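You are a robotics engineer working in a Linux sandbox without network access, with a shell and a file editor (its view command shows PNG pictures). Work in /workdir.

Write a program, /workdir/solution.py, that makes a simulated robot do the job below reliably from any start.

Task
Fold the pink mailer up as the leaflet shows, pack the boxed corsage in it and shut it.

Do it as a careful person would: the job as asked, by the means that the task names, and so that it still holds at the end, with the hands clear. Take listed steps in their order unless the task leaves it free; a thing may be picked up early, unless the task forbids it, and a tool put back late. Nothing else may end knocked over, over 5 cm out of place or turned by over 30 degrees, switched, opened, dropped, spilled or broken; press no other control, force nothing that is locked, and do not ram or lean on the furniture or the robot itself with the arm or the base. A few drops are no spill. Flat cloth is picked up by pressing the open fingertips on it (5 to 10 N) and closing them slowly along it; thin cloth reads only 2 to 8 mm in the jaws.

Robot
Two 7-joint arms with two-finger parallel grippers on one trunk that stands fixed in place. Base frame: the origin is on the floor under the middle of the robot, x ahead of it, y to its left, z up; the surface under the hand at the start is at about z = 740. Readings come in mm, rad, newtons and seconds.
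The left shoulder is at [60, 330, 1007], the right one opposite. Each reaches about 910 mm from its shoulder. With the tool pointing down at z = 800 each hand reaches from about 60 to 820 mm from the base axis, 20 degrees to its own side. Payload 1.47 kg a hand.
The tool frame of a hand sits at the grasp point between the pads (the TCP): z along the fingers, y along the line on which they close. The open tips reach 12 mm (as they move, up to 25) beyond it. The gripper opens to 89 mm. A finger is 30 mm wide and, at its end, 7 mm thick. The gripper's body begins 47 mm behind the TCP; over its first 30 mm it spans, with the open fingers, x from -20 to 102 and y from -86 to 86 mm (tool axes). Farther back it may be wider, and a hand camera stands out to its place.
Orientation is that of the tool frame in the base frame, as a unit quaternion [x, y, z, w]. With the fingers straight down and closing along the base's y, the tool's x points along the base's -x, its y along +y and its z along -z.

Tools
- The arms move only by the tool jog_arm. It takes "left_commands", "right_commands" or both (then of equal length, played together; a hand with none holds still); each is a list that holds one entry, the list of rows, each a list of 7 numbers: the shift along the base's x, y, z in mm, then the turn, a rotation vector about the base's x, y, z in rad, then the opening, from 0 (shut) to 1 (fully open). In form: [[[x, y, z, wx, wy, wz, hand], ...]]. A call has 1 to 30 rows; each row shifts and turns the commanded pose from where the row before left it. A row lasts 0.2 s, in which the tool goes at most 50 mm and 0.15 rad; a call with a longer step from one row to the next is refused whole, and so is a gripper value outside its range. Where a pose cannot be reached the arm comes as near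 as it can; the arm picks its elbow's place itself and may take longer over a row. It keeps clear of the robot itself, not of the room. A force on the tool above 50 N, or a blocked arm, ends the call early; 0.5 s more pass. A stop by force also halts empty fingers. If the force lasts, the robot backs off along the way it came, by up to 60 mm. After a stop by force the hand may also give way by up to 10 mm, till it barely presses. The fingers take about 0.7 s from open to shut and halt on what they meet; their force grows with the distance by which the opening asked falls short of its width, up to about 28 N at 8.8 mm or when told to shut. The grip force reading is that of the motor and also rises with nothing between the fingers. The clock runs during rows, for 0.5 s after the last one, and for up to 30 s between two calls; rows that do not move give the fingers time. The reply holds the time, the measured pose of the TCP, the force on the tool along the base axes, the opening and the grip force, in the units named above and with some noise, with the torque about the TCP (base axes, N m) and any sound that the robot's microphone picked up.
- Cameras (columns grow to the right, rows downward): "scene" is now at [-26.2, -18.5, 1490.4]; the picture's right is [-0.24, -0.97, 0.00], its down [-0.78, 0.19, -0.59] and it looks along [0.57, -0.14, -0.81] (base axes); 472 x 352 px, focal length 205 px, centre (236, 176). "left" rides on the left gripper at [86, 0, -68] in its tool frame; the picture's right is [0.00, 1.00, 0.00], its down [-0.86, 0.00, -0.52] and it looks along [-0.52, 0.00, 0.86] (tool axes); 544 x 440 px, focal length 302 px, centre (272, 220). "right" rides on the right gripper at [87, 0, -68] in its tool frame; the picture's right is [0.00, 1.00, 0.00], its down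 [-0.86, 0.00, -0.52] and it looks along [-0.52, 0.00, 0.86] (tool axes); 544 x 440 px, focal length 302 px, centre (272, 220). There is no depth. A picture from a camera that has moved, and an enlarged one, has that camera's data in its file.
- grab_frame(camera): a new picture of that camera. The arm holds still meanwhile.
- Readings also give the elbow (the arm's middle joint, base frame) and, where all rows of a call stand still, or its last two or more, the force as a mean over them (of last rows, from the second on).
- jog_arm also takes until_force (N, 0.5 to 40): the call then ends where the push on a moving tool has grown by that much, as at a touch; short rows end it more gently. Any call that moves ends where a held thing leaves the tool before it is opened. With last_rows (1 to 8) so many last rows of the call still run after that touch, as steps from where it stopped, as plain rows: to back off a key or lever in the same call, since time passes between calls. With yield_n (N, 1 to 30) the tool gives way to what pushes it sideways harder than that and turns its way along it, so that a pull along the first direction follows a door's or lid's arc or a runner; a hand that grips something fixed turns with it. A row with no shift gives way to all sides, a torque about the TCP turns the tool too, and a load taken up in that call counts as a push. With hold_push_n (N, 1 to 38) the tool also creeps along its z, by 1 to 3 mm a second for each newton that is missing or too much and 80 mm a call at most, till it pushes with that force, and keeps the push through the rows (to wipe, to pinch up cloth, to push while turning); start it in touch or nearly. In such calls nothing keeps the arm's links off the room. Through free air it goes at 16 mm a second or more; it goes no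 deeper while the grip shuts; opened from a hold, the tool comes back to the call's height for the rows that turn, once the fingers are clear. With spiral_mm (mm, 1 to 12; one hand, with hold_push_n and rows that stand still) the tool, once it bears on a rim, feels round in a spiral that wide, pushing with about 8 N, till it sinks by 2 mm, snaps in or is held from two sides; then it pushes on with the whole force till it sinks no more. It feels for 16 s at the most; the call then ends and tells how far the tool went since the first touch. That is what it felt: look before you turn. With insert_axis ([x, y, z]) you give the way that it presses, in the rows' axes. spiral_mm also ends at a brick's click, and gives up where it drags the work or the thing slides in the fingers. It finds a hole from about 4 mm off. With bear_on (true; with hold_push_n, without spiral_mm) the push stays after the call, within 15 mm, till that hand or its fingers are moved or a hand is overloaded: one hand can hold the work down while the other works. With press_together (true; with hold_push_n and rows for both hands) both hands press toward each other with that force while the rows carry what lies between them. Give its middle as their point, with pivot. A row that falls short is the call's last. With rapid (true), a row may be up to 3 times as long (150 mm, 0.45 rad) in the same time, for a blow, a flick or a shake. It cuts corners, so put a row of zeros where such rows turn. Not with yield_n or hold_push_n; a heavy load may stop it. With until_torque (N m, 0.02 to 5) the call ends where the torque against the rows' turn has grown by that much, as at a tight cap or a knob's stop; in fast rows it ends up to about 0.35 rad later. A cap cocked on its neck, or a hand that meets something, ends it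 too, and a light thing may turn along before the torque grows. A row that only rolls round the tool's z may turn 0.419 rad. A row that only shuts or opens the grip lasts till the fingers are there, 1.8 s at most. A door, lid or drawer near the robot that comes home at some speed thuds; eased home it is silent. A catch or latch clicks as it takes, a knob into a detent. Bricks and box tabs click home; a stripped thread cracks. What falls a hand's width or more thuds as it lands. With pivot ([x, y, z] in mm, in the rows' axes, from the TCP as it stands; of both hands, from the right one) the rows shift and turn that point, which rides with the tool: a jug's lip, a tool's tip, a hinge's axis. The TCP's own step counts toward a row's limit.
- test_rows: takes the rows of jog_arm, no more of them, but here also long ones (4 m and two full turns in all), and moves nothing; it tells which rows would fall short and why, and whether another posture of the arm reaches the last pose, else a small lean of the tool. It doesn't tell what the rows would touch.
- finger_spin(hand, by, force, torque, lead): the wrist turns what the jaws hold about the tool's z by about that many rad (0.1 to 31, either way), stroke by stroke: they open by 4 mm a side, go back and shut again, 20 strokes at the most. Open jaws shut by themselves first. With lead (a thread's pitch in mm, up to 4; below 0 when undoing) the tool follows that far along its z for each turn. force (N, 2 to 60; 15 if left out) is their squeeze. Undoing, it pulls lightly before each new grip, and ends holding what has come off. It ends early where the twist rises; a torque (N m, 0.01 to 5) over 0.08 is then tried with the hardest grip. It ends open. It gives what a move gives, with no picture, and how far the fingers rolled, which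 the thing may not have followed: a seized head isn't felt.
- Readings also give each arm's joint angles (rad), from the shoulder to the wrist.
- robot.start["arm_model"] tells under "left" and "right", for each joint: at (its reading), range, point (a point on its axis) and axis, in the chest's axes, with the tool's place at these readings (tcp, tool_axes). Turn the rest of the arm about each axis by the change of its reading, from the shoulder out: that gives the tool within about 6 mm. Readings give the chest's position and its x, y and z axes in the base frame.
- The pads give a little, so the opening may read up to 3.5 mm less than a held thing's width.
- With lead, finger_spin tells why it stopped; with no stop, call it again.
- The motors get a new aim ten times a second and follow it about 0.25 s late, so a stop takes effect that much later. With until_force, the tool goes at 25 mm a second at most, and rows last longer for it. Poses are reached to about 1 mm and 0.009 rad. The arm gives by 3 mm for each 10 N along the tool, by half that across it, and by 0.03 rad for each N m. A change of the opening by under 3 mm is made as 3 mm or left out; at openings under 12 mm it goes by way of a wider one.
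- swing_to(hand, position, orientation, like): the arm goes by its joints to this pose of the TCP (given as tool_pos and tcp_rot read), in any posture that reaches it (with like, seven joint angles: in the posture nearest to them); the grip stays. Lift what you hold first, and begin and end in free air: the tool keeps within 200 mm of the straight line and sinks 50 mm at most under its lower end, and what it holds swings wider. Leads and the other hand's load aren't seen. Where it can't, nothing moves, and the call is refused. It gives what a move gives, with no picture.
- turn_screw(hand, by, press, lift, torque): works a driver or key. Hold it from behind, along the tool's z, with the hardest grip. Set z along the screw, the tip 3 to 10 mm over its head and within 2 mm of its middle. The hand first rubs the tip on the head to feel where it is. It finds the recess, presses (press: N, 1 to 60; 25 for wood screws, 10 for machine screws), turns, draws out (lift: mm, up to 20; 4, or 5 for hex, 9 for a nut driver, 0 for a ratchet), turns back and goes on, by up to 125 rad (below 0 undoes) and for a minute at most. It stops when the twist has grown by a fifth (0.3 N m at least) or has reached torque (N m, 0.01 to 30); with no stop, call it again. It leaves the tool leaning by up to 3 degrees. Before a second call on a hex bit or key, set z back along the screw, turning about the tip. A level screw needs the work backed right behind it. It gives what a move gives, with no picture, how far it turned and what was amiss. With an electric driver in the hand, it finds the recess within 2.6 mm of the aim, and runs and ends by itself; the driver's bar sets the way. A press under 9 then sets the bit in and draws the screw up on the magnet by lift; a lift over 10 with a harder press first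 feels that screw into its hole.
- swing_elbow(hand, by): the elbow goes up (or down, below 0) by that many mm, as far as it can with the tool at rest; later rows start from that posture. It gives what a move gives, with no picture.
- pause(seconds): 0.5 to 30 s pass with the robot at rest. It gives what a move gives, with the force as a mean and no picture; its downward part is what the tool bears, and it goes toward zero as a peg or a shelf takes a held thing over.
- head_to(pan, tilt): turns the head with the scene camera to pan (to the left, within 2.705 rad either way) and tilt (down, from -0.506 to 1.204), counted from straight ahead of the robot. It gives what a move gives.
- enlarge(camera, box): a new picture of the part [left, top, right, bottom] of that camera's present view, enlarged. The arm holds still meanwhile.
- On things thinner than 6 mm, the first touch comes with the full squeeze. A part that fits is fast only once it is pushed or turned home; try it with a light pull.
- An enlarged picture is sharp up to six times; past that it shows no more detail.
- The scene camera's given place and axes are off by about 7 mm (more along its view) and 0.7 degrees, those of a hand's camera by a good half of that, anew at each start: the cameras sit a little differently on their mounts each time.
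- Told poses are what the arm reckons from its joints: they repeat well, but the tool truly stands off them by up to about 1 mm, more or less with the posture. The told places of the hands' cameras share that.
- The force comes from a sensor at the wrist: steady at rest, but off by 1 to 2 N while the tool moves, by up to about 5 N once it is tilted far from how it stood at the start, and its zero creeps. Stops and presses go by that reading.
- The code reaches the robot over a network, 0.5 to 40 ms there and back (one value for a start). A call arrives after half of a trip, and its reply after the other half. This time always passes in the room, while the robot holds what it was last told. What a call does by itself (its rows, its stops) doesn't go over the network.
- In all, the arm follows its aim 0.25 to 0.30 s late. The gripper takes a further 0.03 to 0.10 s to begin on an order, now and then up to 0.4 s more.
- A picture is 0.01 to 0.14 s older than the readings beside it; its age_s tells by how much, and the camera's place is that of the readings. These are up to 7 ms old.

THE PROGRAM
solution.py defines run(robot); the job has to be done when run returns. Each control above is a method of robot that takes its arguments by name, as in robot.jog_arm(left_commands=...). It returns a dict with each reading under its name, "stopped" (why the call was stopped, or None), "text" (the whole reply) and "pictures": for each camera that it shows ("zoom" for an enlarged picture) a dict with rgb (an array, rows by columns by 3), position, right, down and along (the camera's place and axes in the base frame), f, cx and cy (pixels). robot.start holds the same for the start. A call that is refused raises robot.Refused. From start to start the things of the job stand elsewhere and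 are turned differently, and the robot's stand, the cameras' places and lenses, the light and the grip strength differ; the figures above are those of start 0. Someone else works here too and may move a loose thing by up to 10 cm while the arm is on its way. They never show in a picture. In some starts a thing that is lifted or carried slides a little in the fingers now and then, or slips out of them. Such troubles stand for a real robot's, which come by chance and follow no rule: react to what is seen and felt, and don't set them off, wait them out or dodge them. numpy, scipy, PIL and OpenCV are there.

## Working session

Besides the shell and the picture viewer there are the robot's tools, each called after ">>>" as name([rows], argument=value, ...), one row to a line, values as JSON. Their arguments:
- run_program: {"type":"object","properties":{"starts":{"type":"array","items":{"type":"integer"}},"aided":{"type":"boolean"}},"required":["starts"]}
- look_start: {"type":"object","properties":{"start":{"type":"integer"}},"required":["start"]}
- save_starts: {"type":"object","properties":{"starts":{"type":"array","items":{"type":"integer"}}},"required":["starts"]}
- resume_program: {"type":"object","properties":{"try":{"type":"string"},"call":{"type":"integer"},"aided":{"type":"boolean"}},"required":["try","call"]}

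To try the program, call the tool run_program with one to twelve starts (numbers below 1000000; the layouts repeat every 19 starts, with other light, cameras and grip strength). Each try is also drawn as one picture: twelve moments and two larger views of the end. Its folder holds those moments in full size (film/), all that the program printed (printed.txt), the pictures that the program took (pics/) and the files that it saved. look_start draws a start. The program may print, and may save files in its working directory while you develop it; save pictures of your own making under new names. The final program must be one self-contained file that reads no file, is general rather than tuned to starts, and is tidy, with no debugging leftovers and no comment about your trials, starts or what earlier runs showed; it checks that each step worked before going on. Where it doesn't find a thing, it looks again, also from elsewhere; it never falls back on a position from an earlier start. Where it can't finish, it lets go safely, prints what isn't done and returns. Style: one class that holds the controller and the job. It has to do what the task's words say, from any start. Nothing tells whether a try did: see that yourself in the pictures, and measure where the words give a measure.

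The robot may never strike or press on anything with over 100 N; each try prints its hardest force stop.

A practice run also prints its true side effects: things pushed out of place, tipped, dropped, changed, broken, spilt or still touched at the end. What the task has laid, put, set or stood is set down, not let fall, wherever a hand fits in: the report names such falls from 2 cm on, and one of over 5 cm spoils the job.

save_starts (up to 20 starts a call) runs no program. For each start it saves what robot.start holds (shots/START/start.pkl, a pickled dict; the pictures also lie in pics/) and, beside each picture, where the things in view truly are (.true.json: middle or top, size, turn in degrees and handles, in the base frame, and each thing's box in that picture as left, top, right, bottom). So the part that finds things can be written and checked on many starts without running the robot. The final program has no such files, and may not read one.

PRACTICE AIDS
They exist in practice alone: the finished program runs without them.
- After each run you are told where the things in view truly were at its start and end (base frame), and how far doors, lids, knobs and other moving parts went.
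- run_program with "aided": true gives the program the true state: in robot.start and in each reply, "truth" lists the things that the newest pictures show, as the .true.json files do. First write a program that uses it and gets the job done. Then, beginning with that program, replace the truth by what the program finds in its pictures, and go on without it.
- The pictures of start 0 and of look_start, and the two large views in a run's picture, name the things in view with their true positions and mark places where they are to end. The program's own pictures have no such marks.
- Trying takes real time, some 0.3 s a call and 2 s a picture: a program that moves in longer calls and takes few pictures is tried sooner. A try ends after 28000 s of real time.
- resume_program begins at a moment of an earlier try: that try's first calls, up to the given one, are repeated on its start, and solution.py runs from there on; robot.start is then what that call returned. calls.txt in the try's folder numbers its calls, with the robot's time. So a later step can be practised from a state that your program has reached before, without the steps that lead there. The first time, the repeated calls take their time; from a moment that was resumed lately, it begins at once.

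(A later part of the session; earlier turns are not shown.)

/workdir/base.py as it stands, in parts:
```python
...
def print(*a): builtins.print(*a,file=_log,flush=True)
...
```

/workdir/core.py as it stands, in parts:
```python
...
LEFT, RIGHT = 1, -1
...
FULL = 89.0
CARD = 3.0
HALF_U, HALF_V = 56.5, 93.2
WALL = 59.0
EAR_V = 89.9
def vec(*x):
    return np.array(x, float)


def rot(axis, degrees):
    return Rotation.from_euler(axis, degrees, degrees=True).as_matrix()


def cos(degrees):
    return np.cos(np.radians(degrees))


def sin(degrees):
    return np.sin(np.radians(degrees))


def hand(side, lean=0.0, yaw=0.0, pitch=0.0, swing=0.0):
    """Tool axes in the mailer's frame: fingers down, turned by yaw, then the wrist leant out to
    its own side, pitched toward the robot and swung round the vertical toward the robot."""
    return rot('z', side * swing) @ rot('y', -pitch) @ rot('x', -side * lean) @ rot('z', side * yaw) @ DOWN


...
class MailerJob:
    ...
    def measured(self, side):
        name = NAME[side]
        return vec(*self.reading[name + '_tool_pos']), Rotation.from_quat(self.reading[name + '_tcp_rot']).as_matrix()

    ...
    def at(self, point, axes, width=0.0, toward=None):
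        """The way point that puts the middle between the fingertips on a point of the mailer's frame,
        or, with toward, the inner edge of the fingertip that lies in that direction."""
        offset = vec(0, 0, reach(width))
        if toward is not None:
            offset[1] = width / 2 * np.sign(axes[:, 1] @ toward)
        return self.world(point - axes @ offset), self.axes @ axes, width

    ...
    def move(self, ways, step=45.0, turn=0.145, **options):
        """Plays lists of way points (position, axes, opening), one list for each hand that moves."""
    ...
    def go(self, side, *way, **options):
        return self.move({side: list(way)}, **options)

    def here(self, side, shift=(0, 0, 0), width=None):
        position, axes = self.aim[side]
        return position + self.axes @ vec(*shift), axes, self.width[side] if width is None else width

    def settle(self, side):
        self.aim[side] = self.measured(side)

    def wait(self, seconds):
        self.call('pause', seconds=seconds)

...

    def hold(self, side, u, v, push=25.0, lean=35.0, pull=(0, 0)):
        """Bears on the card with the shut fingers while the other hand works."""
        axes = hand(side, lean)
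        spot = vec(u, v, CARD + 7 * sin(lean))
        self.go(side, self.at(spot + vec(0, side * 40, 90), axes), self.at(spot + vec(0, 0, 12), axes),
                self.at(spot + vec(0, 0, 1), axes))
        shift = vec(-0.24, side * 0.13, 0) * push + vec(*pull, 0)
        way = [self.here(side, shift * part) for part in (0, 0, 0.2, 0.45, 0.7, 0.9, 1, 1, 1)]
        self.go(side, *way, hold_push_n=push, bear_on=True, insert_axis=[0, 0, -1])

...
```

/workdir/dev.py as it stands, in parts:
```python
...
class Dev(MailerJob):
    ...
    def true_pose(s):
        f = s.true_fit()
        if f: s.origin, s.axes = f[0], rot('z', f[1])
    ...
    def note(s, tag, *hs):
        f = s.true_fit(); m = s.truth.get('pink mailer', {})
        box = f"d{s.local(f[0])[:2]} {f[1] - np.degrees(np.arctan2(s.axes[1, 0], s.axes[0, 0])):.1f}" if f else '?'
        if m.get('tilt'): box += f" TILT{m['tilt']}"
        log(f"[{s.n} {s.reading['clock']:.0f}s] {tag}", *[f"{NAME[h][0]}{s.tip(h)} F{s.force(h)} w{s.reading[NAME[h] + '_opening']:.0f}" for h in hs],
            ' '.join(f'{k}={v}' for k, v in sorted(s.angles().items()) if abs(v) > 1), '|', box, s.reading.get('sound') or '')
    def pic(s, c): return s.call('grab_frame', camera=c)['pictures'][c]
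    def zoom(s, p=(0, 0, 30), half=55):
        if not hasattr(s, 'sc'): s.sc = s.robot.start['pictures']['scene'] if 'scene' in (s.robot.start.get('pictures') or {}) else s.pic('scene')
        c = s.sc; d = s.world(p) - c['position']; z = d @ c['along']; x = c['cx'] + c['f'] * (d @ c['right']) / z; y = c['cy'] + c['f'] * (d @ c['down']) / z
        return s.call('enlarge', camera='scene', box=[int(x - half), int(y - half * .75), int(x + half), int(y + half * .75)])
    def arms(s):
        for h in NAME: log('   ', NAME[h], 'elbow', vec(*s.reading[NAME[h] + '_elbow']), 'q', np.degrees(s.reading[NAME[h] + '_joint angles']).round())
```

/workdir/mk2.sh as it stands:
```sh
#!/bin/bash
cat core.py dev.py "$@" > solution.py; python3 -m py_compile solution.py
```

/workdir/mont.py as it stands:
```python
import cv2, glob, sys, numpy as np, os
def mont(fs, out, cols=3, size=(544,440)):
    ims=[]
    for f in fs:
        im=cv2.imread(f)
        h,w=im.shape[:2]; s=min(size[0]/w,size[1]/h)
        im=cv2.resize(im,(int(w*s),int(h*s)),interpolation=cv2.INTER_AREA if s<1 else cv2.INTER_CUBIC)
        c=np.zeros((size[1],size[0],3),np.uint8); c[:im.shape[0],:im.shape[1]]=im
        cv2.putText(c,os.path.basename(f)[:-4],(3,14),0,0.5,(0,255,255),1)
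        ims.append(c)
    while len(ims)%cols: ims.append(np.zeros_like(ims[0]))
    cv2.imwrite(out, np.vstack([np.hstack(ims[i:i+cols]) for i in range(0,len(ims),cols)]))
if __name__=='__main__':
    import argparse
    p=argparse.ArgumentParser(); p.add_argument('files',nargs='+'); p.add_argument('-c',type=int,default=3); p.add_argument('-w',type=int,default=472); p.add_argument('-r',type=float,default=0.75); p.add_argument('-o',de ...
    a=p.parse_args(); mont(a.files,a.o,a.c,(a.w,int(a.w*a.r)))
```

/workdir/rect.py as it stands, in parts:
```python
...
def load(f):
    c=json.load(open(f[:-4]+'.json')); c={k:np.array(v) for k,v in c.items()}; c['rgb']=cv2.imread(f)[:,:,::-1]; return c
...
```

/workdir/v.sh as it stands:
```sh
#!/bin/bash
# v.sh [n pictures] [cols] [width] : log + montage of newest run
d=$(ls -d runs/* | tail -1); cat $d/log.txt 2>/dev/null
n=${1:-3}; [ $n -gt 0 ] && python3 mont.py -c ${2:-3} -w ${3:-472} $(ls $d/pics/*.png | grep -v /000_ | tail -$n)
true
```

>>> run_program(starts=[3,12], aided=true)

```text
start 3: the program ran to its end; ended at 38 s after 21 calls; force stops 0; side effects: none; picture: runs/016_start3/film.png
truly, at the start (base frame, mm): pink mailer middle [344.0, 89.0, 741.0], turned -97.0 degrees; boxed corsage middle [502.0, -124.0, 757.0], turned 157.0 degrees; pink mailer inside top [348.0, 88.0, 743.0], turned -97.0 degrees; pink mailer right back ear middle [413.0, -36.0, 741.0], turned to 0.0 degrees (shut 90.0, open 0.0); pink mailer right lid wing middle [501.0, -35.0, 741.0], turned to 0.0 degrees (shut 90.0, open 0.0); pink mailer right inner wall middle [320.0, -98.0, 741.0], turned to 0.0 degrees (shut 90.0, open 0.0); pink mailer right wall top middle [324.0, -66.0, 741.0], turned to 0.0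 degrees (shut 90.0, open 0.0); pink mailer right outer wall middle [328.0, -33.0, 741.0], turned to -0.0 degrees (shut 90.0, open 0.0); pink mailer left inner wall middle [367.0, 275.0, 741.0], turned to 0.0 degrees (shut 90.0, open 0.0); pink mailer left wall top middle [363.0, 243.0, 741.0], turned to 0.0 degrees (shut 90.0, open 0.0); pink mailer left outer wall middle [359.0, 211.0, 741.0], turned to -0.0 degrees (shut 90.0, open 0.0); pink mailer left back ear middle [442.0, 192.0, 741.0], turned to 0.0 degrees (shut 90.0, open 0.0); pink mailer left front ear middle [274.0, 213.0, 741.0], turned to -0.0 degrees (shut 90.0, open 0.0); pink mailer lid middle [513.0, 67.0, 741.0], turned to -0.0 degrees (shut 90.0, open 0.0); pink mailer back wall middle [429.0, 78.0, 741.0], turned to -0.0 degrees (shut 90.0, open 0.0); pink mailer left lid wing middle [527.0, 170.0, 741.0], turned to 0.0 degrees (shut 90.0, open 0.0)
truly, at the end (base frame, mm): pink mailer middle [338.0, 93.0, 741.0], turned -97.0 degrees; boxed corsage middle [502.0, -124.0, 757.0], turned 157.0 degrees; pink mailer inside top [342.0, 93.0, 743.0], turned -97.0 degrees; pink mailer tuck flap middle [587.0, 62.0, 742.0], turned to 0.9 degrees (shut 90.0, open 0.0); pink mailer left outer wall middle [353.0, 215.0, 742.0], turned to 0.1 degrees (shut 90.0, open 0.0); pink mailer left back ear middle [436.0, 197.0, 742.0], turned to 0.1 degrees (shut 90.0, open 0.0); pink mailer left wall top middle [357.0, 248.0, 742.0], turned to -0.0 degrees (shut 90.0, open 0.0); pink mailer lid middle [507.0, 72.0, 742.0], turned to -0.7 degrees (shut 90.0, open 0.0); pink mailer back wall middle [424.0, 82.0, 742.0], turned to 0.5 degrees (shut 90.0, open 0.0); pink mailer left inner wall middle [361.0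, 280.0, 742.0], turned to -0.0 degrees (shut 90.0, open 0.0); pink mailer left front ear middle [269.0, 217.0, 748.0], turned to 0.0 degrees (shut 90.0, open 0.0); pink mailer front wall middle [254.0, 103.0, 748.0], turned to 13.6 degrees (shut 90.0, open 0.0); pink mailer right lid wing middle [495.0, -31.0, 742.0], turned to 0.0 degrees (shut 90.0, open 0.0); pink mailer left lid wing middle [521.0, 175.0, 742.0], turned to -0.0 degrees (shut 90.0, open 0.0); pink mailer right back ear middle [408.0, -31.0, 742.0], turned to 0.0 degrees (shut 90.0, open 0.0); pink mailer right outer wall middle [323.0, -29.0, 742.0], turned to 0.1 degrees (shut 90.0, open 0.0)
truly, parts that move: pink mailer right back ear turns from 90 (shut) to 0 (open) degrees: 0 at the start, 0 to 0 on the way, 0 at the end; pink mailer right lid wing turns from 90 (shut) to 0 (open) degrees: 0 at the start, 0 to 0 on the way, 0 at the end; pink mailer right inner wall turns from 90 (shut) to 0 (open) degrees: 0 at the start, 0 to 35.4 on the way, 11.6 at the end; pink mailer right wall top turns from 90 (shut) to 0 (open) degrees: 0 at the start, 0 to 26 on the way, 6.4 at the end; pink mailer right outer wall turns from 90 (shut) to 0 (open) degrees: -0 at the start, -0 to 0.1 on the way, 0.1 at the end; pink mailer left inner wall turns from 90 (shut) to 0 (open) degrees: 0 at the start, 0 to 0 on the way, -0 at the end; pink mailer left wall top turns from 90 (shut) to 0 (open) degrees: 0 at the start, 0 to 0 on the way, -0 at the end; pink mailer left outer wall turns from 90 (shut) to 0 (open) degrees: -0 at the start, -0 to 0.1 on the way, 0.1 at the end

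start 12: the program ran to its end; ended at 27 s after 15 calls; force stops 0; side effects: none; picture: runs/016_start12/film.png
truly, at the start (base frame, mm): pink mailer middle [428.0, 40.0, 741.0], turned -81.0 degrees; boxed corsage middle [613.0, -209.0, 757.0], turned 120.0 degrees; pink mailer inside top [432.0, 41.0, 743.0], turned -81.0 degrees; pink mailer left outer wall middle [409.0, 161.0, 741.0], turned to -0.0 degrees (shut 90.0, open 0.0); pink mailer right inner wall middle [457.0, -146.0, 741.0], turned to 0.0 degrees (shut 90.0, open 0.0); pink mailer left back ear middle [494.0, 166.0, 741.0], turned to 0.0 degrees (shut 90.0, open 0.0); pink mailer left wall top middle [404.0, 194.0, 741.0], turned to 0.0 degrees (shut 90.0, open 0.0); pink mailer right wall top middle [452.0, -114.0, 741.0], turned to 0.0 degrees (shut 90.0, open 0.0); pink mailer left inner wall middle [399.0, 226.0, 741.0], turned to 0.0 degrees (shut 90.0, open 0.0); pink mailer right outer wall middle [447.0, -82.0, 741.0], turned to -0.0 degrees (shut 90.0, open 0.0); pink mailer back wall middle [513.0, 53.0, 741.0], turned to -0.0 degrees (shut 90.0, open 0.0); pink mailer left front ear middle [327.0, 140.0, 741.0], turned to -0.0 degrees (shut 90.0, open 0.0); pink mailer right front ear middle [362.0, -87.0, 741.0], turned to -0.0 degrees (shut 90.0, open 0.0); pink mailer left lid wing middle [581.0, 169.0, 741.0], turned to 0.0 degrees (shut 90.0, open 0.0); pink mailer front wall middle [343.0, 27.0, 741.0], turned to 0.0 degrees (shut 90.0, open 0.0); pink mailer right back ear middle [529.0, -60.0, 741.0], turned to 0.0 degrees (shut 90.0, open 0.0)
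truly, at the end (base frame, mm): pink mailer middle [423.0, 41.0, 742.0], turned -81.0 degrees; boxed corsage middle [613.0, -209.0, 757.0], turned 120.0 degrees; pink mailer inside top [427.0, 41.0, 743.0], turned -81.0 degrees; pink mailer right inner wall middle [453.0, -144.0, 750.0], turned to 6.2 degrees (shut 90.0, open 0.0); pink mailer right wall top middle [448.0, -113.0, 742.0], turned to 9.0 degrees (shut 90.0, open 0.0); pink mailer left outer wall middle [403.0, 162.0, 742.0], turned to 0.3 degrees (shut 90.0, open 0.0); pink mailer right outer wall middle [443.0, -81.0, 742.0], turned to 0.1 degrees (shut 90.0, open 0.0); pink mailer left back ear middle [488.0, 168.0, 742.0], turned to 0.0 degrees (shut 90.0, open 0.0); pink mailer left wall top middle [398.0, 194.0, 742.0], turned to -0.0 degrees (shut 90.0, open 0.0); pink mailer back wall middle [508.0, 55.0, 742.0], turned to 0.1 degrees (shut 90.0, open 0.0); pink mailer right back ear middle [525.0, -59.0, 742.0], turned to 0.0 degrees (shut 90.0, open 0.0); pink mailer left inner wall middle [393.0, 226.0, 742.0], turned to -0.0 degrees (shut 90.0, open 0.0); pink mailer right front ear middle [358.0, -86.0, 742.0], turned to 0.1 degrees (shut 90.0, open 0.0); pink mailer left front ear middle [321.0, 140.0, 742.0], turned to 0.0 degrees (shut 90.0, open 0.0); pink mailer front wall middle [338.0, 27.0, 742.0], turned to 0.2 degrees (shut 90.0, open 0.0); pink mailer left lid wing middle [575.0, 171.0, 742.0], turned to -0.0 degrees (shut 90.0, open 0.0)
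truly, parts that move: pink mailer left outer wall turns from 90 (shut) to 0 (open) degrees: -0 at the start, -0 to 0.3 on the way, 0.3 at the end; pink mailer right inner wall turns from 90 (shut) to 0 (open) degrees: 0 at the start, 0 to 6.2 on the way, 6.2 at the end; pink mailer left back ear turns from 90 (shut) to 0 (open) degrees: 0 at the start, 0 to 0 on the way, 0 at the end; pink mailer left wall top turns from 90 (shut) to 0 (open) degrees: 0 at the start, 0 to 0 on the way, -0 at the end; pink mailer right wall top turns from 90 (shut) to 0 (open) degrees: 0 at the start, 0 to 9 on the way, 9 at the end; pink mailer left inner wall turns from 90 (shut) to 0 (open) degrees: 0 at the start, 0 to 0 on the way, -0 at the end; pink mailer right outer wall turns from 90 (shut) to 0 (open) degrees: -0 at the start, -0 to 0.1 on the way, 0.1 at the end; pink mailer back wall turns from 90 (shut) to 0 (open) degrees: -0 at the start, -0 to 0.1 on the way, 0.1 at the end
```

```bash
cd /workdir; cat runs/016*/log.txt runs/017*/log.txt
```

```text
[0 0s] start  | d[0. 0.] 0.0 
[3 7s] hold l[35.3 24.5  4.3] F[ 8.4 -4.7 35.6] w0  | d[ 0.5 -0.7] 0.1 
[5 10s] floor 0.9 r[-77.8 -30.    2.4] F[-0.1  0.3  0.4] w89  | d[ 0.3 -0.7] 0.1 
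OFF 6 right [-5.7 -0.2 -0.5] 0.009 [-12.8  -2.2   5.5] []
[6 11s] pressed r[-69.4 -30.2   2.1] F[-12.8  -2.2   5.5] w89 l[35.2 24.6  4.3] F[ 8.4 -4.1 35.7] w0  | d[ 0.3 -0.7] 0.1 
[7 13s] flicked 3.5 r[-54.1 -30.8  39.8] F[-0.1  0.1 -0.1] w89 l[35.  24.6  4.3] F[ 7.7 -3.9 35.9] w0  | d[ 0.3 -0.5] 0.1 
[8 14s] released  | d[ 0.3 -0.5] 0.1 
[11 21s] floor 0.9 r[  -0.2 -179.1    2.4] F[0.5 0.  0.4] w89  | d[0. 0.] -0.0 
[12 22s] pressed r[   0.7 -171.6    1.9] F[ 0.7 -5.   0.6] w89 l[34.4 25.4  4.1] F[ 7.  -3.4 36.8] w0  | d[0. 0.] -0.0 
[13 24s] flicked 2.2 r[   0.3 -139.8   55.1] F[ 0.3 -0.   0.4] w89 l[34.3 25.4  4.1] F[ 7.  -3.5 36.5] w0 riw=6 rwt=9 | d[-0.2  0. ] -0.2 
[14 26s] released riw=6 rwt=9 | d[-0.2  0. ] -0.2 
OFF 15 left [-11.6   5.2 -18. ] 0.037 [ 0.2 -0.2  0.1] []
[15 27s] up l[23.  70.5 86. ] F[ 0.2 -0.2  0.1] w0 riw=6 rwt=9 | d[-4.9  2.2] 0.4 
[0 0s] start  | d[0. 0.] 0.0 
[3 7s] hold l[34.2 25.2  4.5] F[10.9 -9.7 34.5] w0  | d[0.1 0.1] -0.1 
[5 10s] floor 0.5 r[-77.6 -30.2   2.1] F[-0.1 -0.1  0.2] w89  | d[-0.6  0.4] -0.1 
OFF 6 right [-9.4  0.1 -0.2] 0.01 [-14.6  -1.8   3.7] []
[6 12s] pressed r[-69.9 -29.8   2. ] F[-14.6  -1.8   3.7] w89 l[33.8 25.7  4.4] F[10.5 -8.6 34.6] w0  | d[-0.2  0.4] -0.0 
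OFF 7 right [-5.8  0.2 -1.1] 0.011 [-8.8 -1.2  1.8] []
[7 13s] flicked 8.9 r[-56.9 -29.8  38.4] F[-8.8 -1.2  1.8] w89 l[33.8 25.8  4.4] F[10.3 -8.3 34.9] w0 fw=39 | d[-0.   0.7] 0.1 
[8 14s] released fw=14 | d[-0.   0.7] 0.1 
[11 21s] floor 0.5 r[  -0.1 -178.9    2.1] F[ 0.2 -0.1  0.5] w89 fw=14 | d[-0.2 -0. ] 0.2 
[12 23s] pressed r[   0.1 -170.7    2. ] F[ 0.8 -8.5  3.8] w89 l[33.6 26.1  4.2] F[ 8.4 -5.7 36.3] w0 fw=14 | d[-0.3  0.6] 0.1 
[13 24s] flicked 4.2 r[  -0.4 -139.7   55.3] F[-0.6 -3.7  3. ] w89 l[33.1 26.2  4.3] F[ 7.9 -5.4 36.7] w0 fw=14 riw=35 rwt=26 | d[-0.5  1.1] -0.1 
[14 26s] released fw=14 riw=12 rwt=6 | d[-0.5  1.1] -0.1 
[17 32s] floor 0.6 r[240.1   0.3   2.2] F[0.2 0.1 0.3] w89 fw=14 | d[-0.4 -0. ] 0.0 
[18 34s] pressed r[233.   -0.5   3.6] F[5.7 0.6 0.1] w89 l[32.9 25.4  4.5] F[ 7.  -4.9 34.4] w0 fw=14 | d[-0.8  0.1] -0.2 
OFF 19 right [ 4.6 -0.9  2.5] 0.008 [6.3 0.5 1.2] []
[19 35s] flicked 5.3 r[219.3  -0.8  73.2] F[6.3 0.5 1.2] w89 l[32.5 25.5  4.5] F[ 6.7 -4.3 34.5] w0 bw=10 fw=14 lid=11 tf=4 | d[-0.8  0.3] -0.2 
[20 37s] released fw=14 | d[-1.   0.3] -0.0 
OFF 21 left [-11.2   4.1 -14.5] 0.036 [ 0.4  0.  -0.3] []
[21 38s] up l[23.6 67.9 89.6] F[ 0.4  0.  -0.3] w0 fw=14 | d[-4.8  1.6] 0.0 cat: 'runs/017*/log.txt': No such file or directory
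```

```bash
cd /workdir && python3 - <<'E'
s=open('core.py').read()
a=s.index("    def hold(self")
s=s[:a]+'''    def hold(self, side, u, v, push=25.0, lean=35.0, pull=0.0):
        """Bears on the card with the shut fingers while the other hand works."""
        axes = hand(side, lean)
        spot = vec(u, v, CARD + 7 * sin(lean))
        self.go(side, self.at(spot + vec(0, side * 40, 90), axes), self.at(spot + vec(0, 0, 12), axes),
                self.at(spot + vec(0, 0, 1), axes))
        shift = vec(-0.16 * push - pull, side * 0.055 * push, 0)
        way = [self.here(side, shift * part) for part in (0, 0, 0.2, 0.45, 0.7, 0.9, 1, 1, 1)]
        self.go(side, *way, hold_push_n=push, bear_on=True, insert_axis=[0, 0, -1])
        self.strain = shift - vec(0, 0, 0.36 * push)

    def let_up(self, side):
        ease = -self.strain
        self.go(side, self.here(side, ease * vec(0.7, 0.7, 0.4)), self.here(side, ease), self.here(side, ease + vec(0, 0, 15)),
                self.here(side, ease + vec(0, side * 40, 90)))
        self.settle(side)

    # ------------------------------------------------------------------ folding

    def flick(self, side, edge, outward, lead, path):
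        """Raises a flap that lies flat: a pad presses on its edge and takes it up by friction.
        The path gives the edge's way as shifts from where it lies."""
        outward = vec(*outward, 0)
        yaw = np.degrees(np.arctan2(abs(outward[0]), -side * abs(outward[1]) * np.sign(outward[0] * outward[1] or -side)))
        axes = Rotation.from_rotvec(np.radians(2) * np.cross([0, 0, 1], outward)).as_matrix() @ hand(side, yaw=yaw)

        def pad(out, shift=(0, 0, 0)):
            return self.at(vec(*edge, 0) + outward * out + shift, axes, FULL, outward)

        self.go(side, pad(7, (0, 0, 70)), pad(7, (0, 0, 12)), pad(7, (0, 0, 4)))
        self.go(side, pad(7, (0, 0, -4)), step=1, until_force=2)
        floor = vec(0, 0, self.measured(side)[0][2] - pad(7)[0][2])
        dip = vec(0, 0, -0.16 * lead * max(outward[0], 0))
        way = [pad(-lead * part, floor + dip * part) for part in (0, 0.5, 1, 1, 1)]
        way += [pad(-lead, floor + shift) for shift in path]
        self.go(side, *way)
        self.note(f'flicked {floor[2]:.1f} {yaw:.0f}', side, -side)
        self.go(side, pad(12, path[-1]), pad(20, path[-1] + vec(0, 0, 10)))
        self.note('released')
        return axes

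    def front_wall(self):
        front, v = vec(-1, 0, 0), -35.0
        path = [vec(58 * (1 - cos(angle)) - ease, 0, 58 * sin(angle)) for angle, ease in ((6, 0), (18, 0), (32, 1), (46, 2), (58, 3))]
        self.flick(RIGHT, (-HALF_U - WALL, v), front[:2], 10.5, path)

        def pad(angle, radius):
            axes = hand(RIGHT, yaw=90, pitch=np.interp(angle, (40, 90), (15, 3)), lean=np.interp(angle, (70, 120), (0, 28)))
            point = vec(-HALF_U - radius * cos(angle) - 1.5 * sin(angle), np.interp(angle, (30, 90), (v, -55)), 1.5 + radius * sin(angle) - 1.5 * cos(angle))
            way = self.at(point, axes, FULL, front)
            return way[0] + vec(0, 0, 15 * abs(axes[2, 0])), way[1], FULL

        self.go(RIGHT, pad(30, 85), pad(4, 66))
        way = [pad(angle, np.interp(angle, (5, 45), (54, 46))) for angle in range(5, 146, 10)]
        self.go(RIGHT, *way)
        self.note('front over', RIGHT, LEFT)
        self.wait(7)
        self.go(RIGHT, *way[-2:5:-1], pad(65, 110))
        self.note('front done', RIGHT)

    def back_wall(self):
        path = [vec(-154 * (1 - cos(angle)) + ease, 0, 154 * sin(angle)) for angle, ease in ((3, 0), (10, 0), (20, 0), (32, 0.5), (44, 1), (56, 2))]
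        self.flick(RIGHT, (210.0, -107.0), (0.948, -0.319), 6.5, path)

    def back_over(self):
        back, v = vec(1, 0, 0), 20.0

        def pad(angle, radius):
            axes = hand(RIGHT, yaw=90, pitch=np.interp(angle, (30, 70), (-12, 0)))
            return self.at(vec(HALF_U + radius * cos(angle), v, radius * sin(angle)), axes, FULL, back)

        self.go(RIGHT, pad(35, 275), pad(20, 240), pad(12, 232))
        way = [pad(angle, np.interp(angle, (12, 30, 60), (221, 208, 196))) for angle in (12, 18, 25, *range(35, 156, 10))]
        self.go(RIGHT, *way)
        self.note('back over', RIGHT, LEFT)
        self.wait(7)
        self.go(RIGHT, *way[-2:6:-1], pad(72, 205), pad(72, 260))
        self.note('back done', RIGHT)
'''
open('core.py','w').write(s)
E
cat > t1.py <<'E'
def run(robot):
    j=Dev(robot); j.note('start')
    j.move({LEFT:[j.at(vec(35,100,130),hand(LEFT,35))], RIGHT:[j.at(vec(-75,-90,150),hand(RIGHT,yaw=90),FULL)]})
    j.hold(LEFT,35,30,35,pull=3); j.note('hold',LEFT)
    j.front_wall()
    j.go(RIGHT,j.at(vec(-40,-190,140),hand(RIGHT,yaw=90),FULL),j.at(vec(160,-150,130),hand(RIGHT,yaw=72),FULL)); j.true_pose()
    j.back_wall()
    j.let_up(LEFT); j.note('up',LEFT); j.true_pose()
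    j.hold(LEFT,0,135,25,45); j.note('hold',LEFT)
    j.back_over()
    j.let_up(LEFT); j.note('up',LEFT)
    j.zoom()
E
./mk2.sh t1.py
```

```text
(no output)
```

>>> run_program(starts=[3], aided=true)

```text
start 3: the program ran to its end; ended at 65 s after 25 calls; force stops 0; side effects: none; picture: runs/017_start3/film.png
truly, at the start (base frame, mm): pink mailer middle [344.0, 89.0, 741.0], turned -97.0 degrees; boxed corsage middle [502.0, -124.0, 757.0], turned 157.0 degrees; pink mailer inside top [348.0, 88.0, 743.0], turned -97.0 degrees; pink mailer right back ear middle [413.0, -36.0, 741.0], turned to 0.0 degrees (shut 90.0, open 0.0); pink mailer right lid wing middle [501.0, -35.0, 741.0], turned to 0.0 degrees (shut 90.0, open 0.0); pink mailer right inner wall middle [320.0, -98.0, 741.0], turned to 0.0 degrees (shut 90.0, open 0.0); pink mailer right wall top middle [324.0, -66.0, 741.0], turned to 0.0 degrees (shut 90.0, open 0.0); pink mailer right outer wall middle [328.0, -33.0, 741.0], turned to -0.0 degrees (shut 90.0, open 0.0); pink mailer left inner wall middle [367.0, 275.0, 741.0], turned to 0.0 degrees (shut 90.0, open 0.0); pink mailer left wall top middle [363.0, 243.0, 741.0], turned to 0.0 degrees (shut 90.0, open 0.0); pink mailer left outer wall middle [359.0, 211.0, 741.0], turned to -0.0 degrees (shut 90.0, open 0.0); pink mailer left back ear middle [442.0, 192.0, 741.0], turned to 0.0 degrees (shut 90.0, open 0.0); pink mailer left front ear middle [274.0, 213.0, 741.0], turned to -0.0 degrees (shut 90.0, open 0.0); pink mailer lid middle [513.0, 67.0, 741.0], turned to -0.0 degrees (shut 90.0, open 0.0); pink mailer back wall middle [429.0, 78.0, 741.0], turned to -0.0 degrees (shut 90.0, open 0.0);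 pink mailer left lid wing middle [527.0, 170.0, 741.0], turned to 0.0 degrees (shut 90.0, open 0.0)
truly, at the end (base frame, mm): pink mailer middle [344.0, 89.0, 752.0], turned -97.0 degrees; boxed corsage middle [502.0, -124.0, 757.0], turned 157.0 degrees; pink mailer inside top [349.0, 88.0, 752.0], turned -97.0 degrees; pink mailer left inner wall middle [367.0, 276.0, 752.0], turned to 0.0 degrees (shut 90.0, open 0.0); pink mailer left wall top middle [363.0, 244.0, 752.0], turned to 1.3 degrees (shut 90.0, open 0.0); pink mailer left front ear middle [303.0, 209.0, 790.0], turned to -0.9 degrees (shut 90.0, open 0.0); pink mailer left outer wall middle [359.0, 211.0, 752.0], turned to -0.0 degrees (shut 90.0, open 0.0); pink mailer left back ear middle [441.0, 193.0, 742.0], turned to 0.0 degrees (shut 90.0, open 0.0); pink mailer front wall middle [290.0, 95.0, 791.0], turned to 81.1 degrees (shut 90.0, open 0.0); pink mailer left lid wing middle [526.0, 171.0, 742.0], turned to -0.0 degrees (shut 90.0, open 0.0); pink mailer back wall middle [429.0, 79.0, 742.0], turned to 11.0 degrees (shut 90.0, open 0.0); pink mailer lid middle [513.0, 69.0, 742.0], turned to -1.4 degrees (shut 90.0, open 0.0); pink mailer right front ear middle [276.0, -19.0, 790.0], turned to -0.9 degrees (shut 90.0, open 0.0); pink mailer right back ear middle [414.0, -35.0, 742.0], turned to 0.0 degrees (shut 90.0, open 0.0); pink mailer right lid wing middle [501.0, -34.0, 743.0], turned to 1.1 degrees (shut 90.0, open 0.0); pink mailer right outer wall middle [330.0, -33.0, 752.0], turned to 0.0 degrees (shut 90.0, open 0.0)
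truly, parts that move: pink mailer right back ear turns from 90 (shut) to 0 (open) degrees: 0 at the start, 0 to 0 on the way, 0 at the end; pink mailer right lid wing turns from 90 (shut) to 0 (open) degrees: 0 at the start, 0 to 1.1 on the way, 1.1 at the end; pink mailer right inner wall turns from 90 (shut) to 0 (open) degrees: 0 at the start, 0 to 0 on the way, -0 at the end; pink mailer right wall top turns from 90 (shut) to 0 (open) degrees: 0 at the start, 0 to 0 on the way, -0 at the end; pink mailer right outer wall turns from 90 (shut) to 0 (open) degrees: -0 at the start, -0 to -0 on the way, 0 at the end; pink mailer left inner wall turns from 90 (shut) to 0 (open) degrees: 0 at the start, 0 to 0.1 on the way, 0 at the end; pink mailer left wall top turns from 90 (shut) to 0 (open) degrees: 0 at the start, 0 to 1.3 on the way, 1.3 at the end; pink mailer left outer wall turns from 90 (shut) to 0 (open) degrees: -0 at the start, -0.1 to -0 on the way, -0 at the end
```

```bash
cd /workdir; ./v.sh 0
```

```text
[0 0s] start  | d[0. 0.] 0.0 
[3 7s] hold l[34.4 29.9  4.3] F[ 6.1 -2.8 34.4] w0  | d[ 0.3 -0.5] -0.3 
[6 13s] flicked 0.3 90 r[-41.3 -35.2  51.5] F[-7.2 -2.8  4.1] w89 l[34.9 30.2  4.3] F[ 6.7 -3.2 34.2] w0 fw=57 | d[ 1.3 -0.6] 0.2 
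[7 14s] released fw=24 | d[ 1.3 -0.6] 0.2 
[9 18s] front over r[ 22.9 -54.   41.5] F[-3.1  0.8  7.7] w89 l[34.6 30.3  4.3] F[ 6.2 -3.  34.6] w0 fw=137 lfe=-4 rfe=-4 | d[ 1.3 -0.4] 0.3 
[11 28s] front done r[-60.7 -47.  106.5] F[ 0.  -0.2  0. ] w89 fw=81 | d[ 1.1 -0.4] 0.6 
[15 38s] flicked 0.6 109 r[ 96.5 -90.8 128.8] F[ 0.1 -0.2  0.1] w89 l[32.5 30.5  4.1] F[ 4.3 -1.2 35.6] w0 bw=10 fw=81 lid=-2 | d[-0.8  0.3] -0.2 
[16 40s] released bw=10 fw=81 lid=-2 | d[-0.8  0.3] -0.2 
OFF 17 left [ -9.    2.1 -14.9] 0.028 [ 0.  -0.1 -0.9] []
[17 41s] up l[32.7 70.5 91.8] F[ 0.  -0.1 -0.9] w0 bw=10 fw=81 lid=-2 | d[-0.   0.2] -0.3 TILT9 
[19 45s] hold l[  0.7 134.5   6.7] F[ 7.7 -3.4 26.1] w0 bw=11 fw=81 lid=-2 | d[-0.8 -0.1] 0.0 
[21 53s] back over r[-165.2   21.4   82.8] F[ 0.1 -0.1 -0.2] w89 l[ -0.1 134.7   7. ] F[ 6.4 -3.  24.4] w0 bw=11 fw=81 lid=-2 | d[-0.8  0.1] 0.0 
[23 63s] back done r[ 92.8  20.4 246.7] F[ 0.3  0.4 -0.5] w89 bw=11 fw=81 lid=-2 | d[-1.4  0. ] -0.2 
OFF 24 left [ -3.9   1.6 -10.5] 0.026 [ 0.3  0.2 -0.6] []
[24 65s] up l[  0.4 174.9  95. ] F[ 0.3  0.2 -0.6] w0 bw=11 fw=81 | d[-0.4  0.2] -0.2 TILT10 
```

```bash
cd /workdir && python3 - <<'E'
s=open('core.py').read()
s=s.replace('''    def flick(self, side, edge, outward, lead, path):''','''    def flick(self, side, edge, outward, lead, path, pitches=None):''')
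s=s.replace('''        def pad(out, shift=(0, 0, 0)):
            return self.at(vec(*edge, 0) + outward * out + shift, axes, FULL, outward)
''','''        def pad(out, shift=(0, 0, 0), pitch=0):
            turn = rot('y', -pitch)
            return self.at(vec(*edge, 0) + turn @ outward * out + shift, turn @ axes, FULL, outward)
''')
s=s.replace('''        way += [pad(-lead, floor + shift) for shift in path]
''','''        pitches = pitches or [0] * len(path)
        way += [pad(-lead, floor + shift, pitch) for shift, pitch in zip(path, pitches)]
''')
a=s.index("    def back_wall")
s=s[:a]+'''    def back_wall(self):
        back, v = vec(1, 0, 0), -108.0
        angles = (3, 9, 17, 25, 33, 41)
        path = [vec(-153.5 * (1 - cos(angle)), 0, 153.5 * sin(angle)) for angle in angles]
        self.flick(RIGHT, (210.0, -107.0), (0.948, -0.319), 6.5, path, [0.8 * angle for angle in angles])

        def pad(angle, radius):
            axes = hand(RIGHT, yaw=90, pitch=np.interp(angle, (30, 70), (-10, 0)))
            return self.at(vec(HALF_U + radius * cos(angle), v, radius * sin(angle)), axes, FULL, back)

        self.go(RIGHT, pad(25, 185), pad(2, 166))
        way = [pad(angle, np.interp(angle, (2, 20, 60), (157, 148, 136))) for angle in (2, 5, 10, *range(20, 101, 10))]
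        self.go(RIGHT, *way)
        self.note('back up', RIGHT, LEFT)
        self.go(RIGHT, pad(80, 136), pad(60, 138), pad(42, 150), pad(42, 200), pad(55, 270))
        self.note('back free', RIGHT)

    def back_over(self):
        back, v = vec(1, 0, 0), 0.0

        def pad(angle, radius):
            return self.at(vec(HALF_U + radius * cos(angle), v, radius * sin(angle)), hand(RIGHT, yaw=90), FULL, back)

        self.go(RIGHT, pad(55, 270), pad(40, 262), pad(30, 235))
        way = [pad(angle, np.interp(angle, (30, 60), (212, 198))) for angle in range(30, 151, 10)]
        self.go(RIGHT, *way)
        self.note('back over', RIGHT, LEFT)
        self.wait(7)
        self.go(RIGHT, *way[-2:3:-1], pad(70, 205), pad(70, 260))
        self.note('back done', RIGHT)

    def ear(self, side, end, goal=158):
        """Sweeps an ear round with the shut fingers; end is -1 for the front wall, 1 for the back."""
        axes = hand(side, lean=50, swing=12 * (end > 0))
        hinge = vec(end * 59.0, side * EAR_V, 20)
        corners = np.array([[x, y, 0] for x in (-15, 15) for y in (-7, 7)]) @ axes.T

        def tip(angle, radius=None, gap=0.0):
            along = vec(-end * sin(angle), side * cos(angle), 0)
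            push = vec(-end * cos(angle), -side * sin(angle), 0)
            radius = radius or 39 - 10 * sin(2 * angle)
            return self.at(hinge + along * radius - push * (1.5 + gap + max(corners @ push)), axes)

        start = tip(0, 36, 16)
        above = start[0] + self.axes @ vec(0, side * 60, 50), start[1], 0.0
        self.go(side, (above[0] + vec(0, 0, 50), *above[1:]), above, start)
        way = [tip(angle) for angle in (*range(0, goal - 5, 15), goal)]
        self.go(side, *way, way[-1], way[-1])
        self.note('ear over', side)
        self.go(side, *[tip(angle) for angle in (140, 120, 100, 80, 60)], self.at(vec(end * 10, side * 175, 70), axes))
        self.note('ear done', side)
'''
open('core.py','w').write(s)
E
cat > t1.py <<'E'
def run(robot):
    j=Dev(robot,11); j.note('start'); j.strain=vec(-8.6,1.9,-12.6)
    j.go(RIGHT,j.at(vec(-40,-190,140),hand(RIGHT,yaw=90),FULL),j.at(vec(160,-150,130),hand(RIGHT,yaw=72),FULL)); j.true_pose()
    j.back_wall()
    j.let_up(LEFT); j.note('up',LEFT); j.true_pose()
    j.hold(LEFT,0,135,20,45); j.note('hold',LEFT)
    j.back_over()
    j.let_up(LEFT); j.note('up',LEFT); j.true_pose()
    j.go(RIGHT,j.at(vec(100,-230,240),hand(RIGHT,yaw=60),0),j.at(vec(-60,-220,150),hand(RIGHT,50),0))
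    j.hold(LEFT,0,30,20,35); j.note('hold',LEFT); j.true_pose(); j.pic('right'); j.pic('left')
    j.ear(RIGHT,-1); j.arms()
    j.ear(RIGHT,1); j.arms()
    j.zoom()
E
./mk2.sh t1.py
```

```text
(no output)
```

>>> resume_program(try="017_start3", call=11, aided=true)

```text
start 3: the program ran to its end; ended at 83 s after 29 calls; force stops 0; side effects: pressed on left wall with the arm or base; picture: runs/018_start3/film.png
truly, at the start (base frame, mm): pink mailer middle [344.0, 89.0, 741.0], turned -97.0 degrees; boxed corsage middle [502.0, -124.0, 757.0], turned 157.0 degrees; pink mailer inside top [348.0, 88.0, 743.0], turned -97.0 degrees; pink mailer right back ear middle [413.0, -36.0, 741.0], turned to 0.0 degrees (shut 90.0, open 0.0); pink mailer right lid wing middle [501.0, -35.0, 741.0], turned to 0.0 degrees (shut 90.0, open 0.0); pink mailer right inner wall middle [320.0, -98.0, 741.0], turned to 0.0 degrees (shut 90.0, open 0.0); pink mailer right wall top middle [324.0, -66.0, 741.0], turned to 0.0 degrees (shut 90.0, open 0.0); pink mailer right outer wall middle [328.0, -33.0, 741.0], turned to -0.0 degrees (shut 90.0, open 0.0); pink mailer left inner wall middle [367.0, 275.0, 741.0], turned to 0.0 degrees (shut 90.0, open 0.0); pink mailer left wall top middle [363.0, 243.0, 741.0], turned to 0.0 degrees (shut 90.0, open 0.0); pink mailer left outer wall middle [359.0, 211.0, 741.0], turned to -0.0 degrees (shut 90.0, open 0.0); pink mailer left back ear middle [442.0, 192.0, 741.0], turned to 0.0 degrees (shut 90.0, open 0.0); pink mailer left front ear middle [274.0, 213.0, 741.0], turned to -0.0 degrees (shut 90.0, open 0.0); pink mailer lid middle [513.0, 67.0, 741.0], turned to -0.0 degrees (shut 90.0, open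 0.0); pink mailer back wall middle [429.0, 78.0, 741.0], turned to -0.0 degrees (shut 90.0, open 0.0); pink mailer left lid wing middle [527.0, 170.0, 741.0], turned to 0.0 degrees (shut 90.0, open 0.0)
truly, at the end (base frame, mm): pink mailer middle [344.0, 88.0, 741.0], turned -97.0 degrees; boxed corsage middle [502.0, -124.0, 757.0], turned 157.0 degrees; pink mailer inside top [348.0, 87.0, 743.0], turned -97.0 degrees; pink mailer front wall middle [283.0, 95.0, 770.0], turned to 81.1 degrees (shut 90.0, open 0.0); pink mailer left outer wall middle [358.0, 210.0, 742.0], turned to 0.1 degrees (shut 90.0, open 0.0); pink mailer left front ear middle [297.0, 209.0, 769.0], turned to -0.9 degrees (shut 90.0, open 0.0); pink mailer back wall middle [429.0, 78.0, 742.0], turned to 0.3 degrees (shut 90.0, open 0.0); pink mailer left wall top middle [362.0, 243.0, 742.0], turned to 1.1 degrees (shut 90.0, open 0.0); pink mailer left back ear middle [442.0, 192.0, 742.0], turned to 0.1 degrees (shut 90.0, open 0.0); pink mailer left inner wall middle [366.0, 275.0, 742.0], turned to -0.0 degrees (shut 90.0, open 0.0); pink mailer right outer wall middle [329.0, -34.0, 742.0], turned to 0.0 degrees (shut 90.0, open 0.0); pink mailer right front ear middle [269.0, -19.0, 769.0], turned to -0.9 degrees (shut 90.0, open 0.0); pink mailer lid middle [513.0, 68.0, 742.0], turned to -0.5 degrees (shut 90.0, open 0.0); pink mailer right back ear middle [414.0, -36.0, 742.0], turned to 0.0 degrees (shut 90.0, open 0.0); pink mailer left lid wing middle [526.0, 170.0, 742.0], turned to -0.0 degrees (shut 90.0, open 0.0); pink mailer right wall top middle [325.0, -67.0, 742.0], turned to -0.0 degrees (shut 90.0, open 0.0)
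truly, parts that move: pink mailer right back ear turns from 90 (shut) to 0 (open) degrees: 0 at the start, 0 to 0 on the way, 0 at the end; pink mailer right lid wing turns from 90 (shut) to 0 (open) degrees: 0 at the start, 0 to 1 on the way, 1 at the end; pink mailer right inner wall turns from 90 (shut) to 0 (open) degrees: 0 at the start, 0 to 0 on the way, -0 at the end; pink mailer right wall top turns from 90 (shut) to 0 (open) degrees: 0 at the start, 0 to 0 on the way, -0 at the end; pink mailer right outer wall turns from 90 (shut) to 0 (open) degrees: -0 at the start, -0 to 0.1 on the way, 0 at the end; pink mailer left inner wall turns from 90 (shut) to 0 (open) degrees: 0 at the start, 0 to 0 on the way, -0 at the end; pink mailer left wall top turns from 90 (shut) to 0 (open) degrees: 0 at the start, 0 to 1.2 on the way, 1.1 at the end; pink mailer left outer wall turns from 90 (shut) to 0 (open) degrees: -0 at the start, -0.1 to 0.3 on the way, 0.1 at the end
```

```bash
cd /workdir; ./v.sh 4 4 400
```

```text
[11 28s] start fw=81 | d[0. 0.] 0.0 
[15 37s] flicked 1.0 109 r[131.4 -90.9  77.1] F[ 0.4 -0.7 -0.1] w89 l[32.4 30.7  4.3] F[ 4.2 -0.5 35.6] w0 fw=81 | d[-1.1  0.5] -0.6 
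[16 39s] released fw=81 | d[-1.3  0.5] -0.6 
[18 44s] back up r[ -12.5 -107.3  134.1] F[ 0.2 -0.1 -0.1] w89 l[32.2 30.8  4.3] F[ 3.6 -0.2 35.9] w0 fw=81 | d[-1.3  0.5] -0.6 
[19 46s] back free r[ 166.9 -108.1  223.9] F[ 0.1  0.2 -0.2] w89 fw=81 | d[-1.5  0.4] -0.6 
OFF 20 left [ -8.    1.9 -14.1] 0.025 [ 0.2  0.1 -0.4] []
[20 48s] up l[33.4 70.8 92.4] F[ 0.2  0.1 -0.4] w0 fw=81 | d[-1.3  0.5] -0.6 
[22 52s] hold l[ -0.3 134.7   6.7] F[ 5.2 -1.8 19.4] w0 fw=81 | d[0.  0.1] 0.0 
[24 57s] back over r[-159.1    0.2   98.6] F[0.4 0.  0.2] w89 l[ -0.5 134.7   6.7] F[ 4.7 -1.5 19.2] w0 fw=81 | d[-0.2 -0. ] 0.0 
[26 68s] back done r[101.   -0.2 244.3] F[ 0.3  0.1 -0.4] w89 fw=81 | d[-0.4 -0. ] -0.0 
OFF 27 left [-2.9  0.3 -8. ] 0.016 [ 0.3 -0.1 -0.7] []
[27 69s] up l[ -0.2 174.1  95.8] F[ 0.3 -0.1 -0.7] w0 fw=81 | d[-0.6 -0.1] 0.2 
STOP 28 stopped in row 9 (right hand): the arm was blocked (forearm on something outside); the commanded pose is now the measure
[30 76s] hold l[-1.4 29.6  4.2] F[ 2.7  1.1 20. ] w0 fw=81 | d[0.2 0. ] -0.2 
STOP 33 stopped in row 2 (right hand): the arm was blocked (forearm on something outside); the commanded pose is now the measure
STOP 34 stopped in row 2 (right hand): the arm was blocked (forearm on something outside); the commanded pose is now the measure
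[34 78s] ear over r[  72.2 -221.1  210.4] F[ 0.  -0.1 -0.5] w0 fw=81 | d[-0.2  0.2] 0.3 
STOP 35 stopped in row 2 (right hand): the arm was blocked (forearm on something outside); the commanded pose is now the measure
[35 79s] ear done r[  72.1 -219.1  207.3] F[ 0.2  0.1 -0.3] w0 fw=81 | d[-0.2 -0.2] 0.4 
    left elbow [ 167.9  580.1 1126.1] q [ 103.  -63. -110.  155.  -66.   26. -135.]
    right elbow [  27.1 -413.9 1290.8] q [ 54. -27. -24. 142.  -8.  55. -89.]
STOP 36 stopped in row 2 (right hand): the arm was blocked (forearm on something outside); the commanded pose is now the measure
STOP 37 stopped in row 1 (right hand): the arm was blocked (forearm on something outside); the commanded pose is now the measure
[37 81s] ear over r[  73.1 -216.4  200.4] F[ 0.2 -0.2 -0.4] w0 fw=81 | d[ 0.7 -0.7] 0.0 
STOP 38 stopped in row 3 (right hand): the arm was blocked; the commanded pose is now the measured one
[38 82s] ear done r[  67.2 -199.6  177.4] F[ 0.4 -0.5 -0.3] w0 fw=81 | d[ 0.9 -0.7] 0.3 
    left elbow [ 168.1  580.8 1126.1] q [ 103.  -63. -110.  155.  -66.   26. -135.]
    right elbow [  21.1 -404.  1292.9] q [ 50. -25. -19. 149.  -3.  42. -98.]
```

View /workdir/runs/018_start3/film.png

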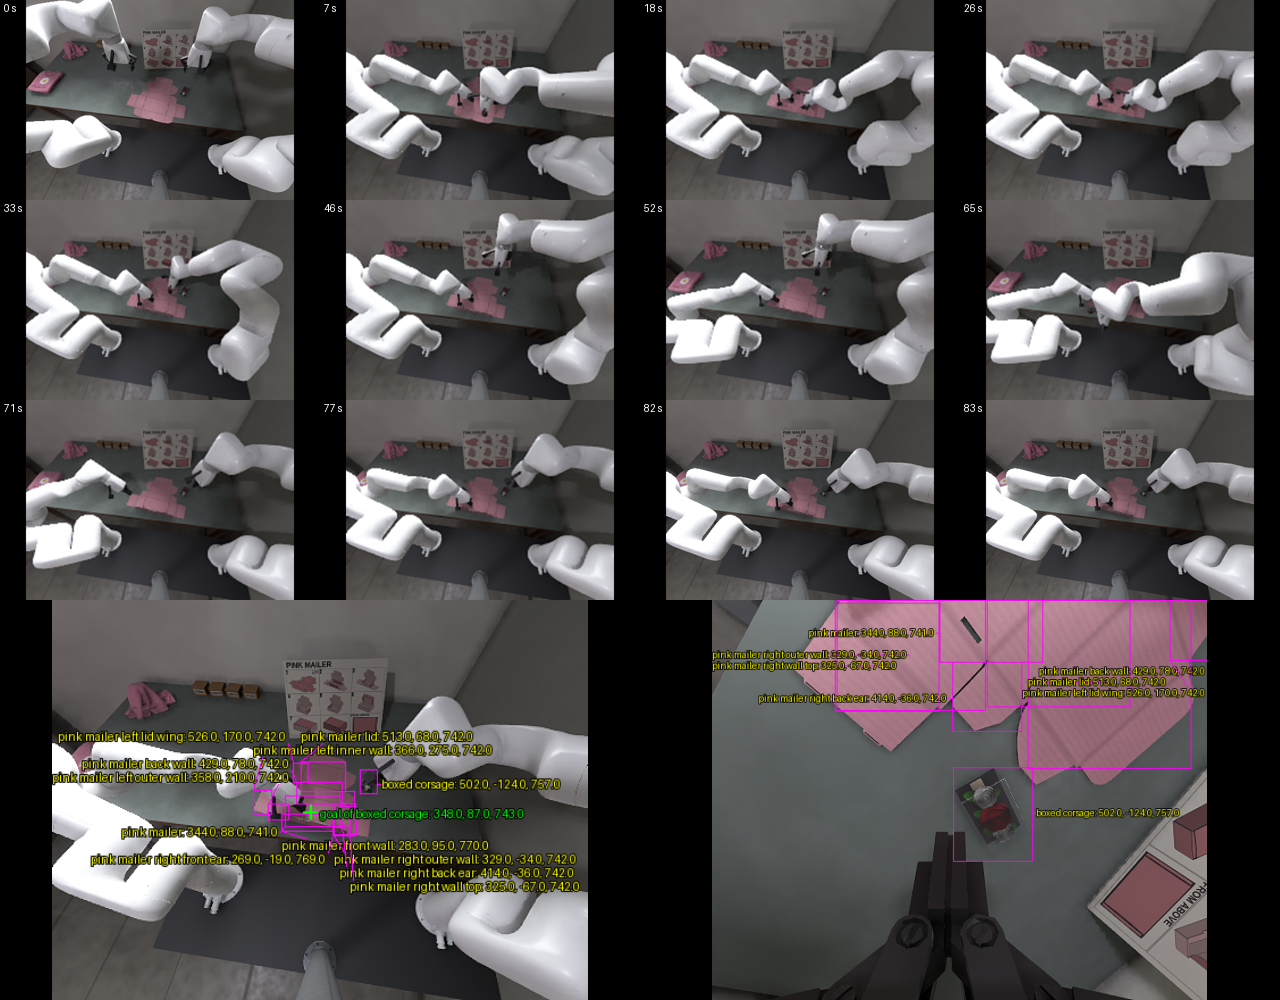

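```bash
cd /workdir && python3 - <<'E'
import pickle,numpy as np
np.set_printoptions(precision=0,suppress=True,linewidth=200)
for i in range(19):
    s=pickle.load(open(f'shots/{i}/start.pkl','rb'))
    print(i,np.array(s['right_elbow']),np.array(s['right_tool_pos']),np.degrees(s['right_joint angles']),'L',np.array(s['left_elbow']),np.array(s['left_tool_pos']),np.round(s['head pan, tilt'],2))
E
```

```text
0 [  14. -439. 1280.] [ 392. -245. 1071.] [  54.  -32.  -30.  125.  -15.   84. -150.] L [  62.  344. 1304.] [ 439.  144. 1032.] [-0.  1.]
1 [  20. -455. 1274.] [ 389. -251. 1082.] [  59.  -34.  -33.  123.  -18.   87. -148.] L [  52.  353. 1304.] [ 433.  164. 1026.] [-0.  1.]
2 [  74. -468. 1271.] [ 413. -208. 1019.] [  79.  -34.  -48.  127.  -25.   78. -138.] L [  45.  367. 1302.] [ 378.  100. 1077.] [-0.  1.]
3 [  77. -331. 1304.] [ 447. -121. 1025.] [  42.   -8.  -13.  116.   -2.   72. -150.] L [ -18.  402. 1285.] [ 384.  258. 1060.] [0. 1.]
4 [  94. -391. 1296.] [ 441. -144. 1029.] [  83.  -18.  -50.  118.  -14.   74. -142.] L [  65.  481. 1264.] [ 406.  224. 1031.] [-0.  1.]
5 [  89. -310. 1303.] [ 454.  -90. 1033.] [  26.   -3.    5.  110.    0.   74. -149.] L [   5.  192. 1265.] [ 399.  348. 1064.] [0. 1.]
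6 [  90. -258. 1294.] [ 493. -391. 1003.] [-76. -17.  62. 119.  16.  70. 159.] L [  84.  315. 1303.] [ 451.  104. 1004.] [-0.  1.]
7 [ 125. -299. 1296.] [ 496.  -89. 1061.] [  15.    4.   15.   97.   -1.   79. -150.] L [  31.  495. 1253.] [ 428.  362. 1084.] [0. 1.]
8 [ 120. -292. 1296.] [460. -46. 977.] [  25.    4.   11.  111.   -1.   65. -144.] L [   2.  400. 1290.] [ 414.  289. 1038.] [0. 1.]
9 [  79. -461. 1274.] [ 418. -200. 1039.] [  81.  -32.  -48.  123.  -24.   80. -138.] L [  77.  339. 1304.] [ 445.  128. 1018.] [-0.  1.]
10 [ 253. -345. 1233.] [ 646. -181.  966.] [ -14.   32.   40.   80.  -21.   75. -154.] L [  40.  392. 1298.] [ 372.  123. 1071.] [0. 1.]
11 [ 161. -332. 1287.] [ 548. -166.  974.] [ -23.   11.   45.  106.   -9.   67. -155.] L [   2.  436. 1279.] [ 386.  256. 1083.] [0. 1.]
12 [  88. -423. 1288.] [ 431. -169. 1042.] [  83.  -24.  -49.  119.  -19.   78. -140.] L [  67.  342. 1304.] [ 442.  138. 1038.] [-0.  1.]
13 [  79. -455. 1276.] [ 419. -197. 1020.] [  80.  -31.  -49.  126.  -23.   77. -139.] L [  67.  340. 1304.] [ 442.  138. 1029.] [-0.  1.]
14 [  25. -448. 1278.] [ 395. -242. 1082.] [  60.  -32.  -33.  122.  -17.   86. -148.] L [  70.  339. 1304.] [ 443.  134. 1021.] [-0.  1.]
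15 [  91. -409. 1292.] [ 435. -157. 1041.] [  83.  -21.  -50.  118.  -17.   77. -141.] L [  77.  472. 1268.] [ 411.  214. 1081.] [0. 1.]
16 [ -42. -244. 1273.] [ 270. -535. 1035.] [-41. -37.  -2. 138.  -1.  79. 137.] L [  36.  403. 1294.] [ 414.  208. 1082.] [-0.  1.]
17 [  47. -354. 1303.] [ 382.  -90. 1072.] [  46.  -15.   -8.  115.   -2.   80. -141.] L [  -6.  451. 1271.] [ 375.  270. 1076.] [0. 1.]
18 [  97. -305. 1301.] [ 456.  -79. 1007.] [  27.   -1.    5.  112.    0.   69. -148.] L [  81.  553. 1203.] [ 428.  319. 1030.] [0. 1.]
```

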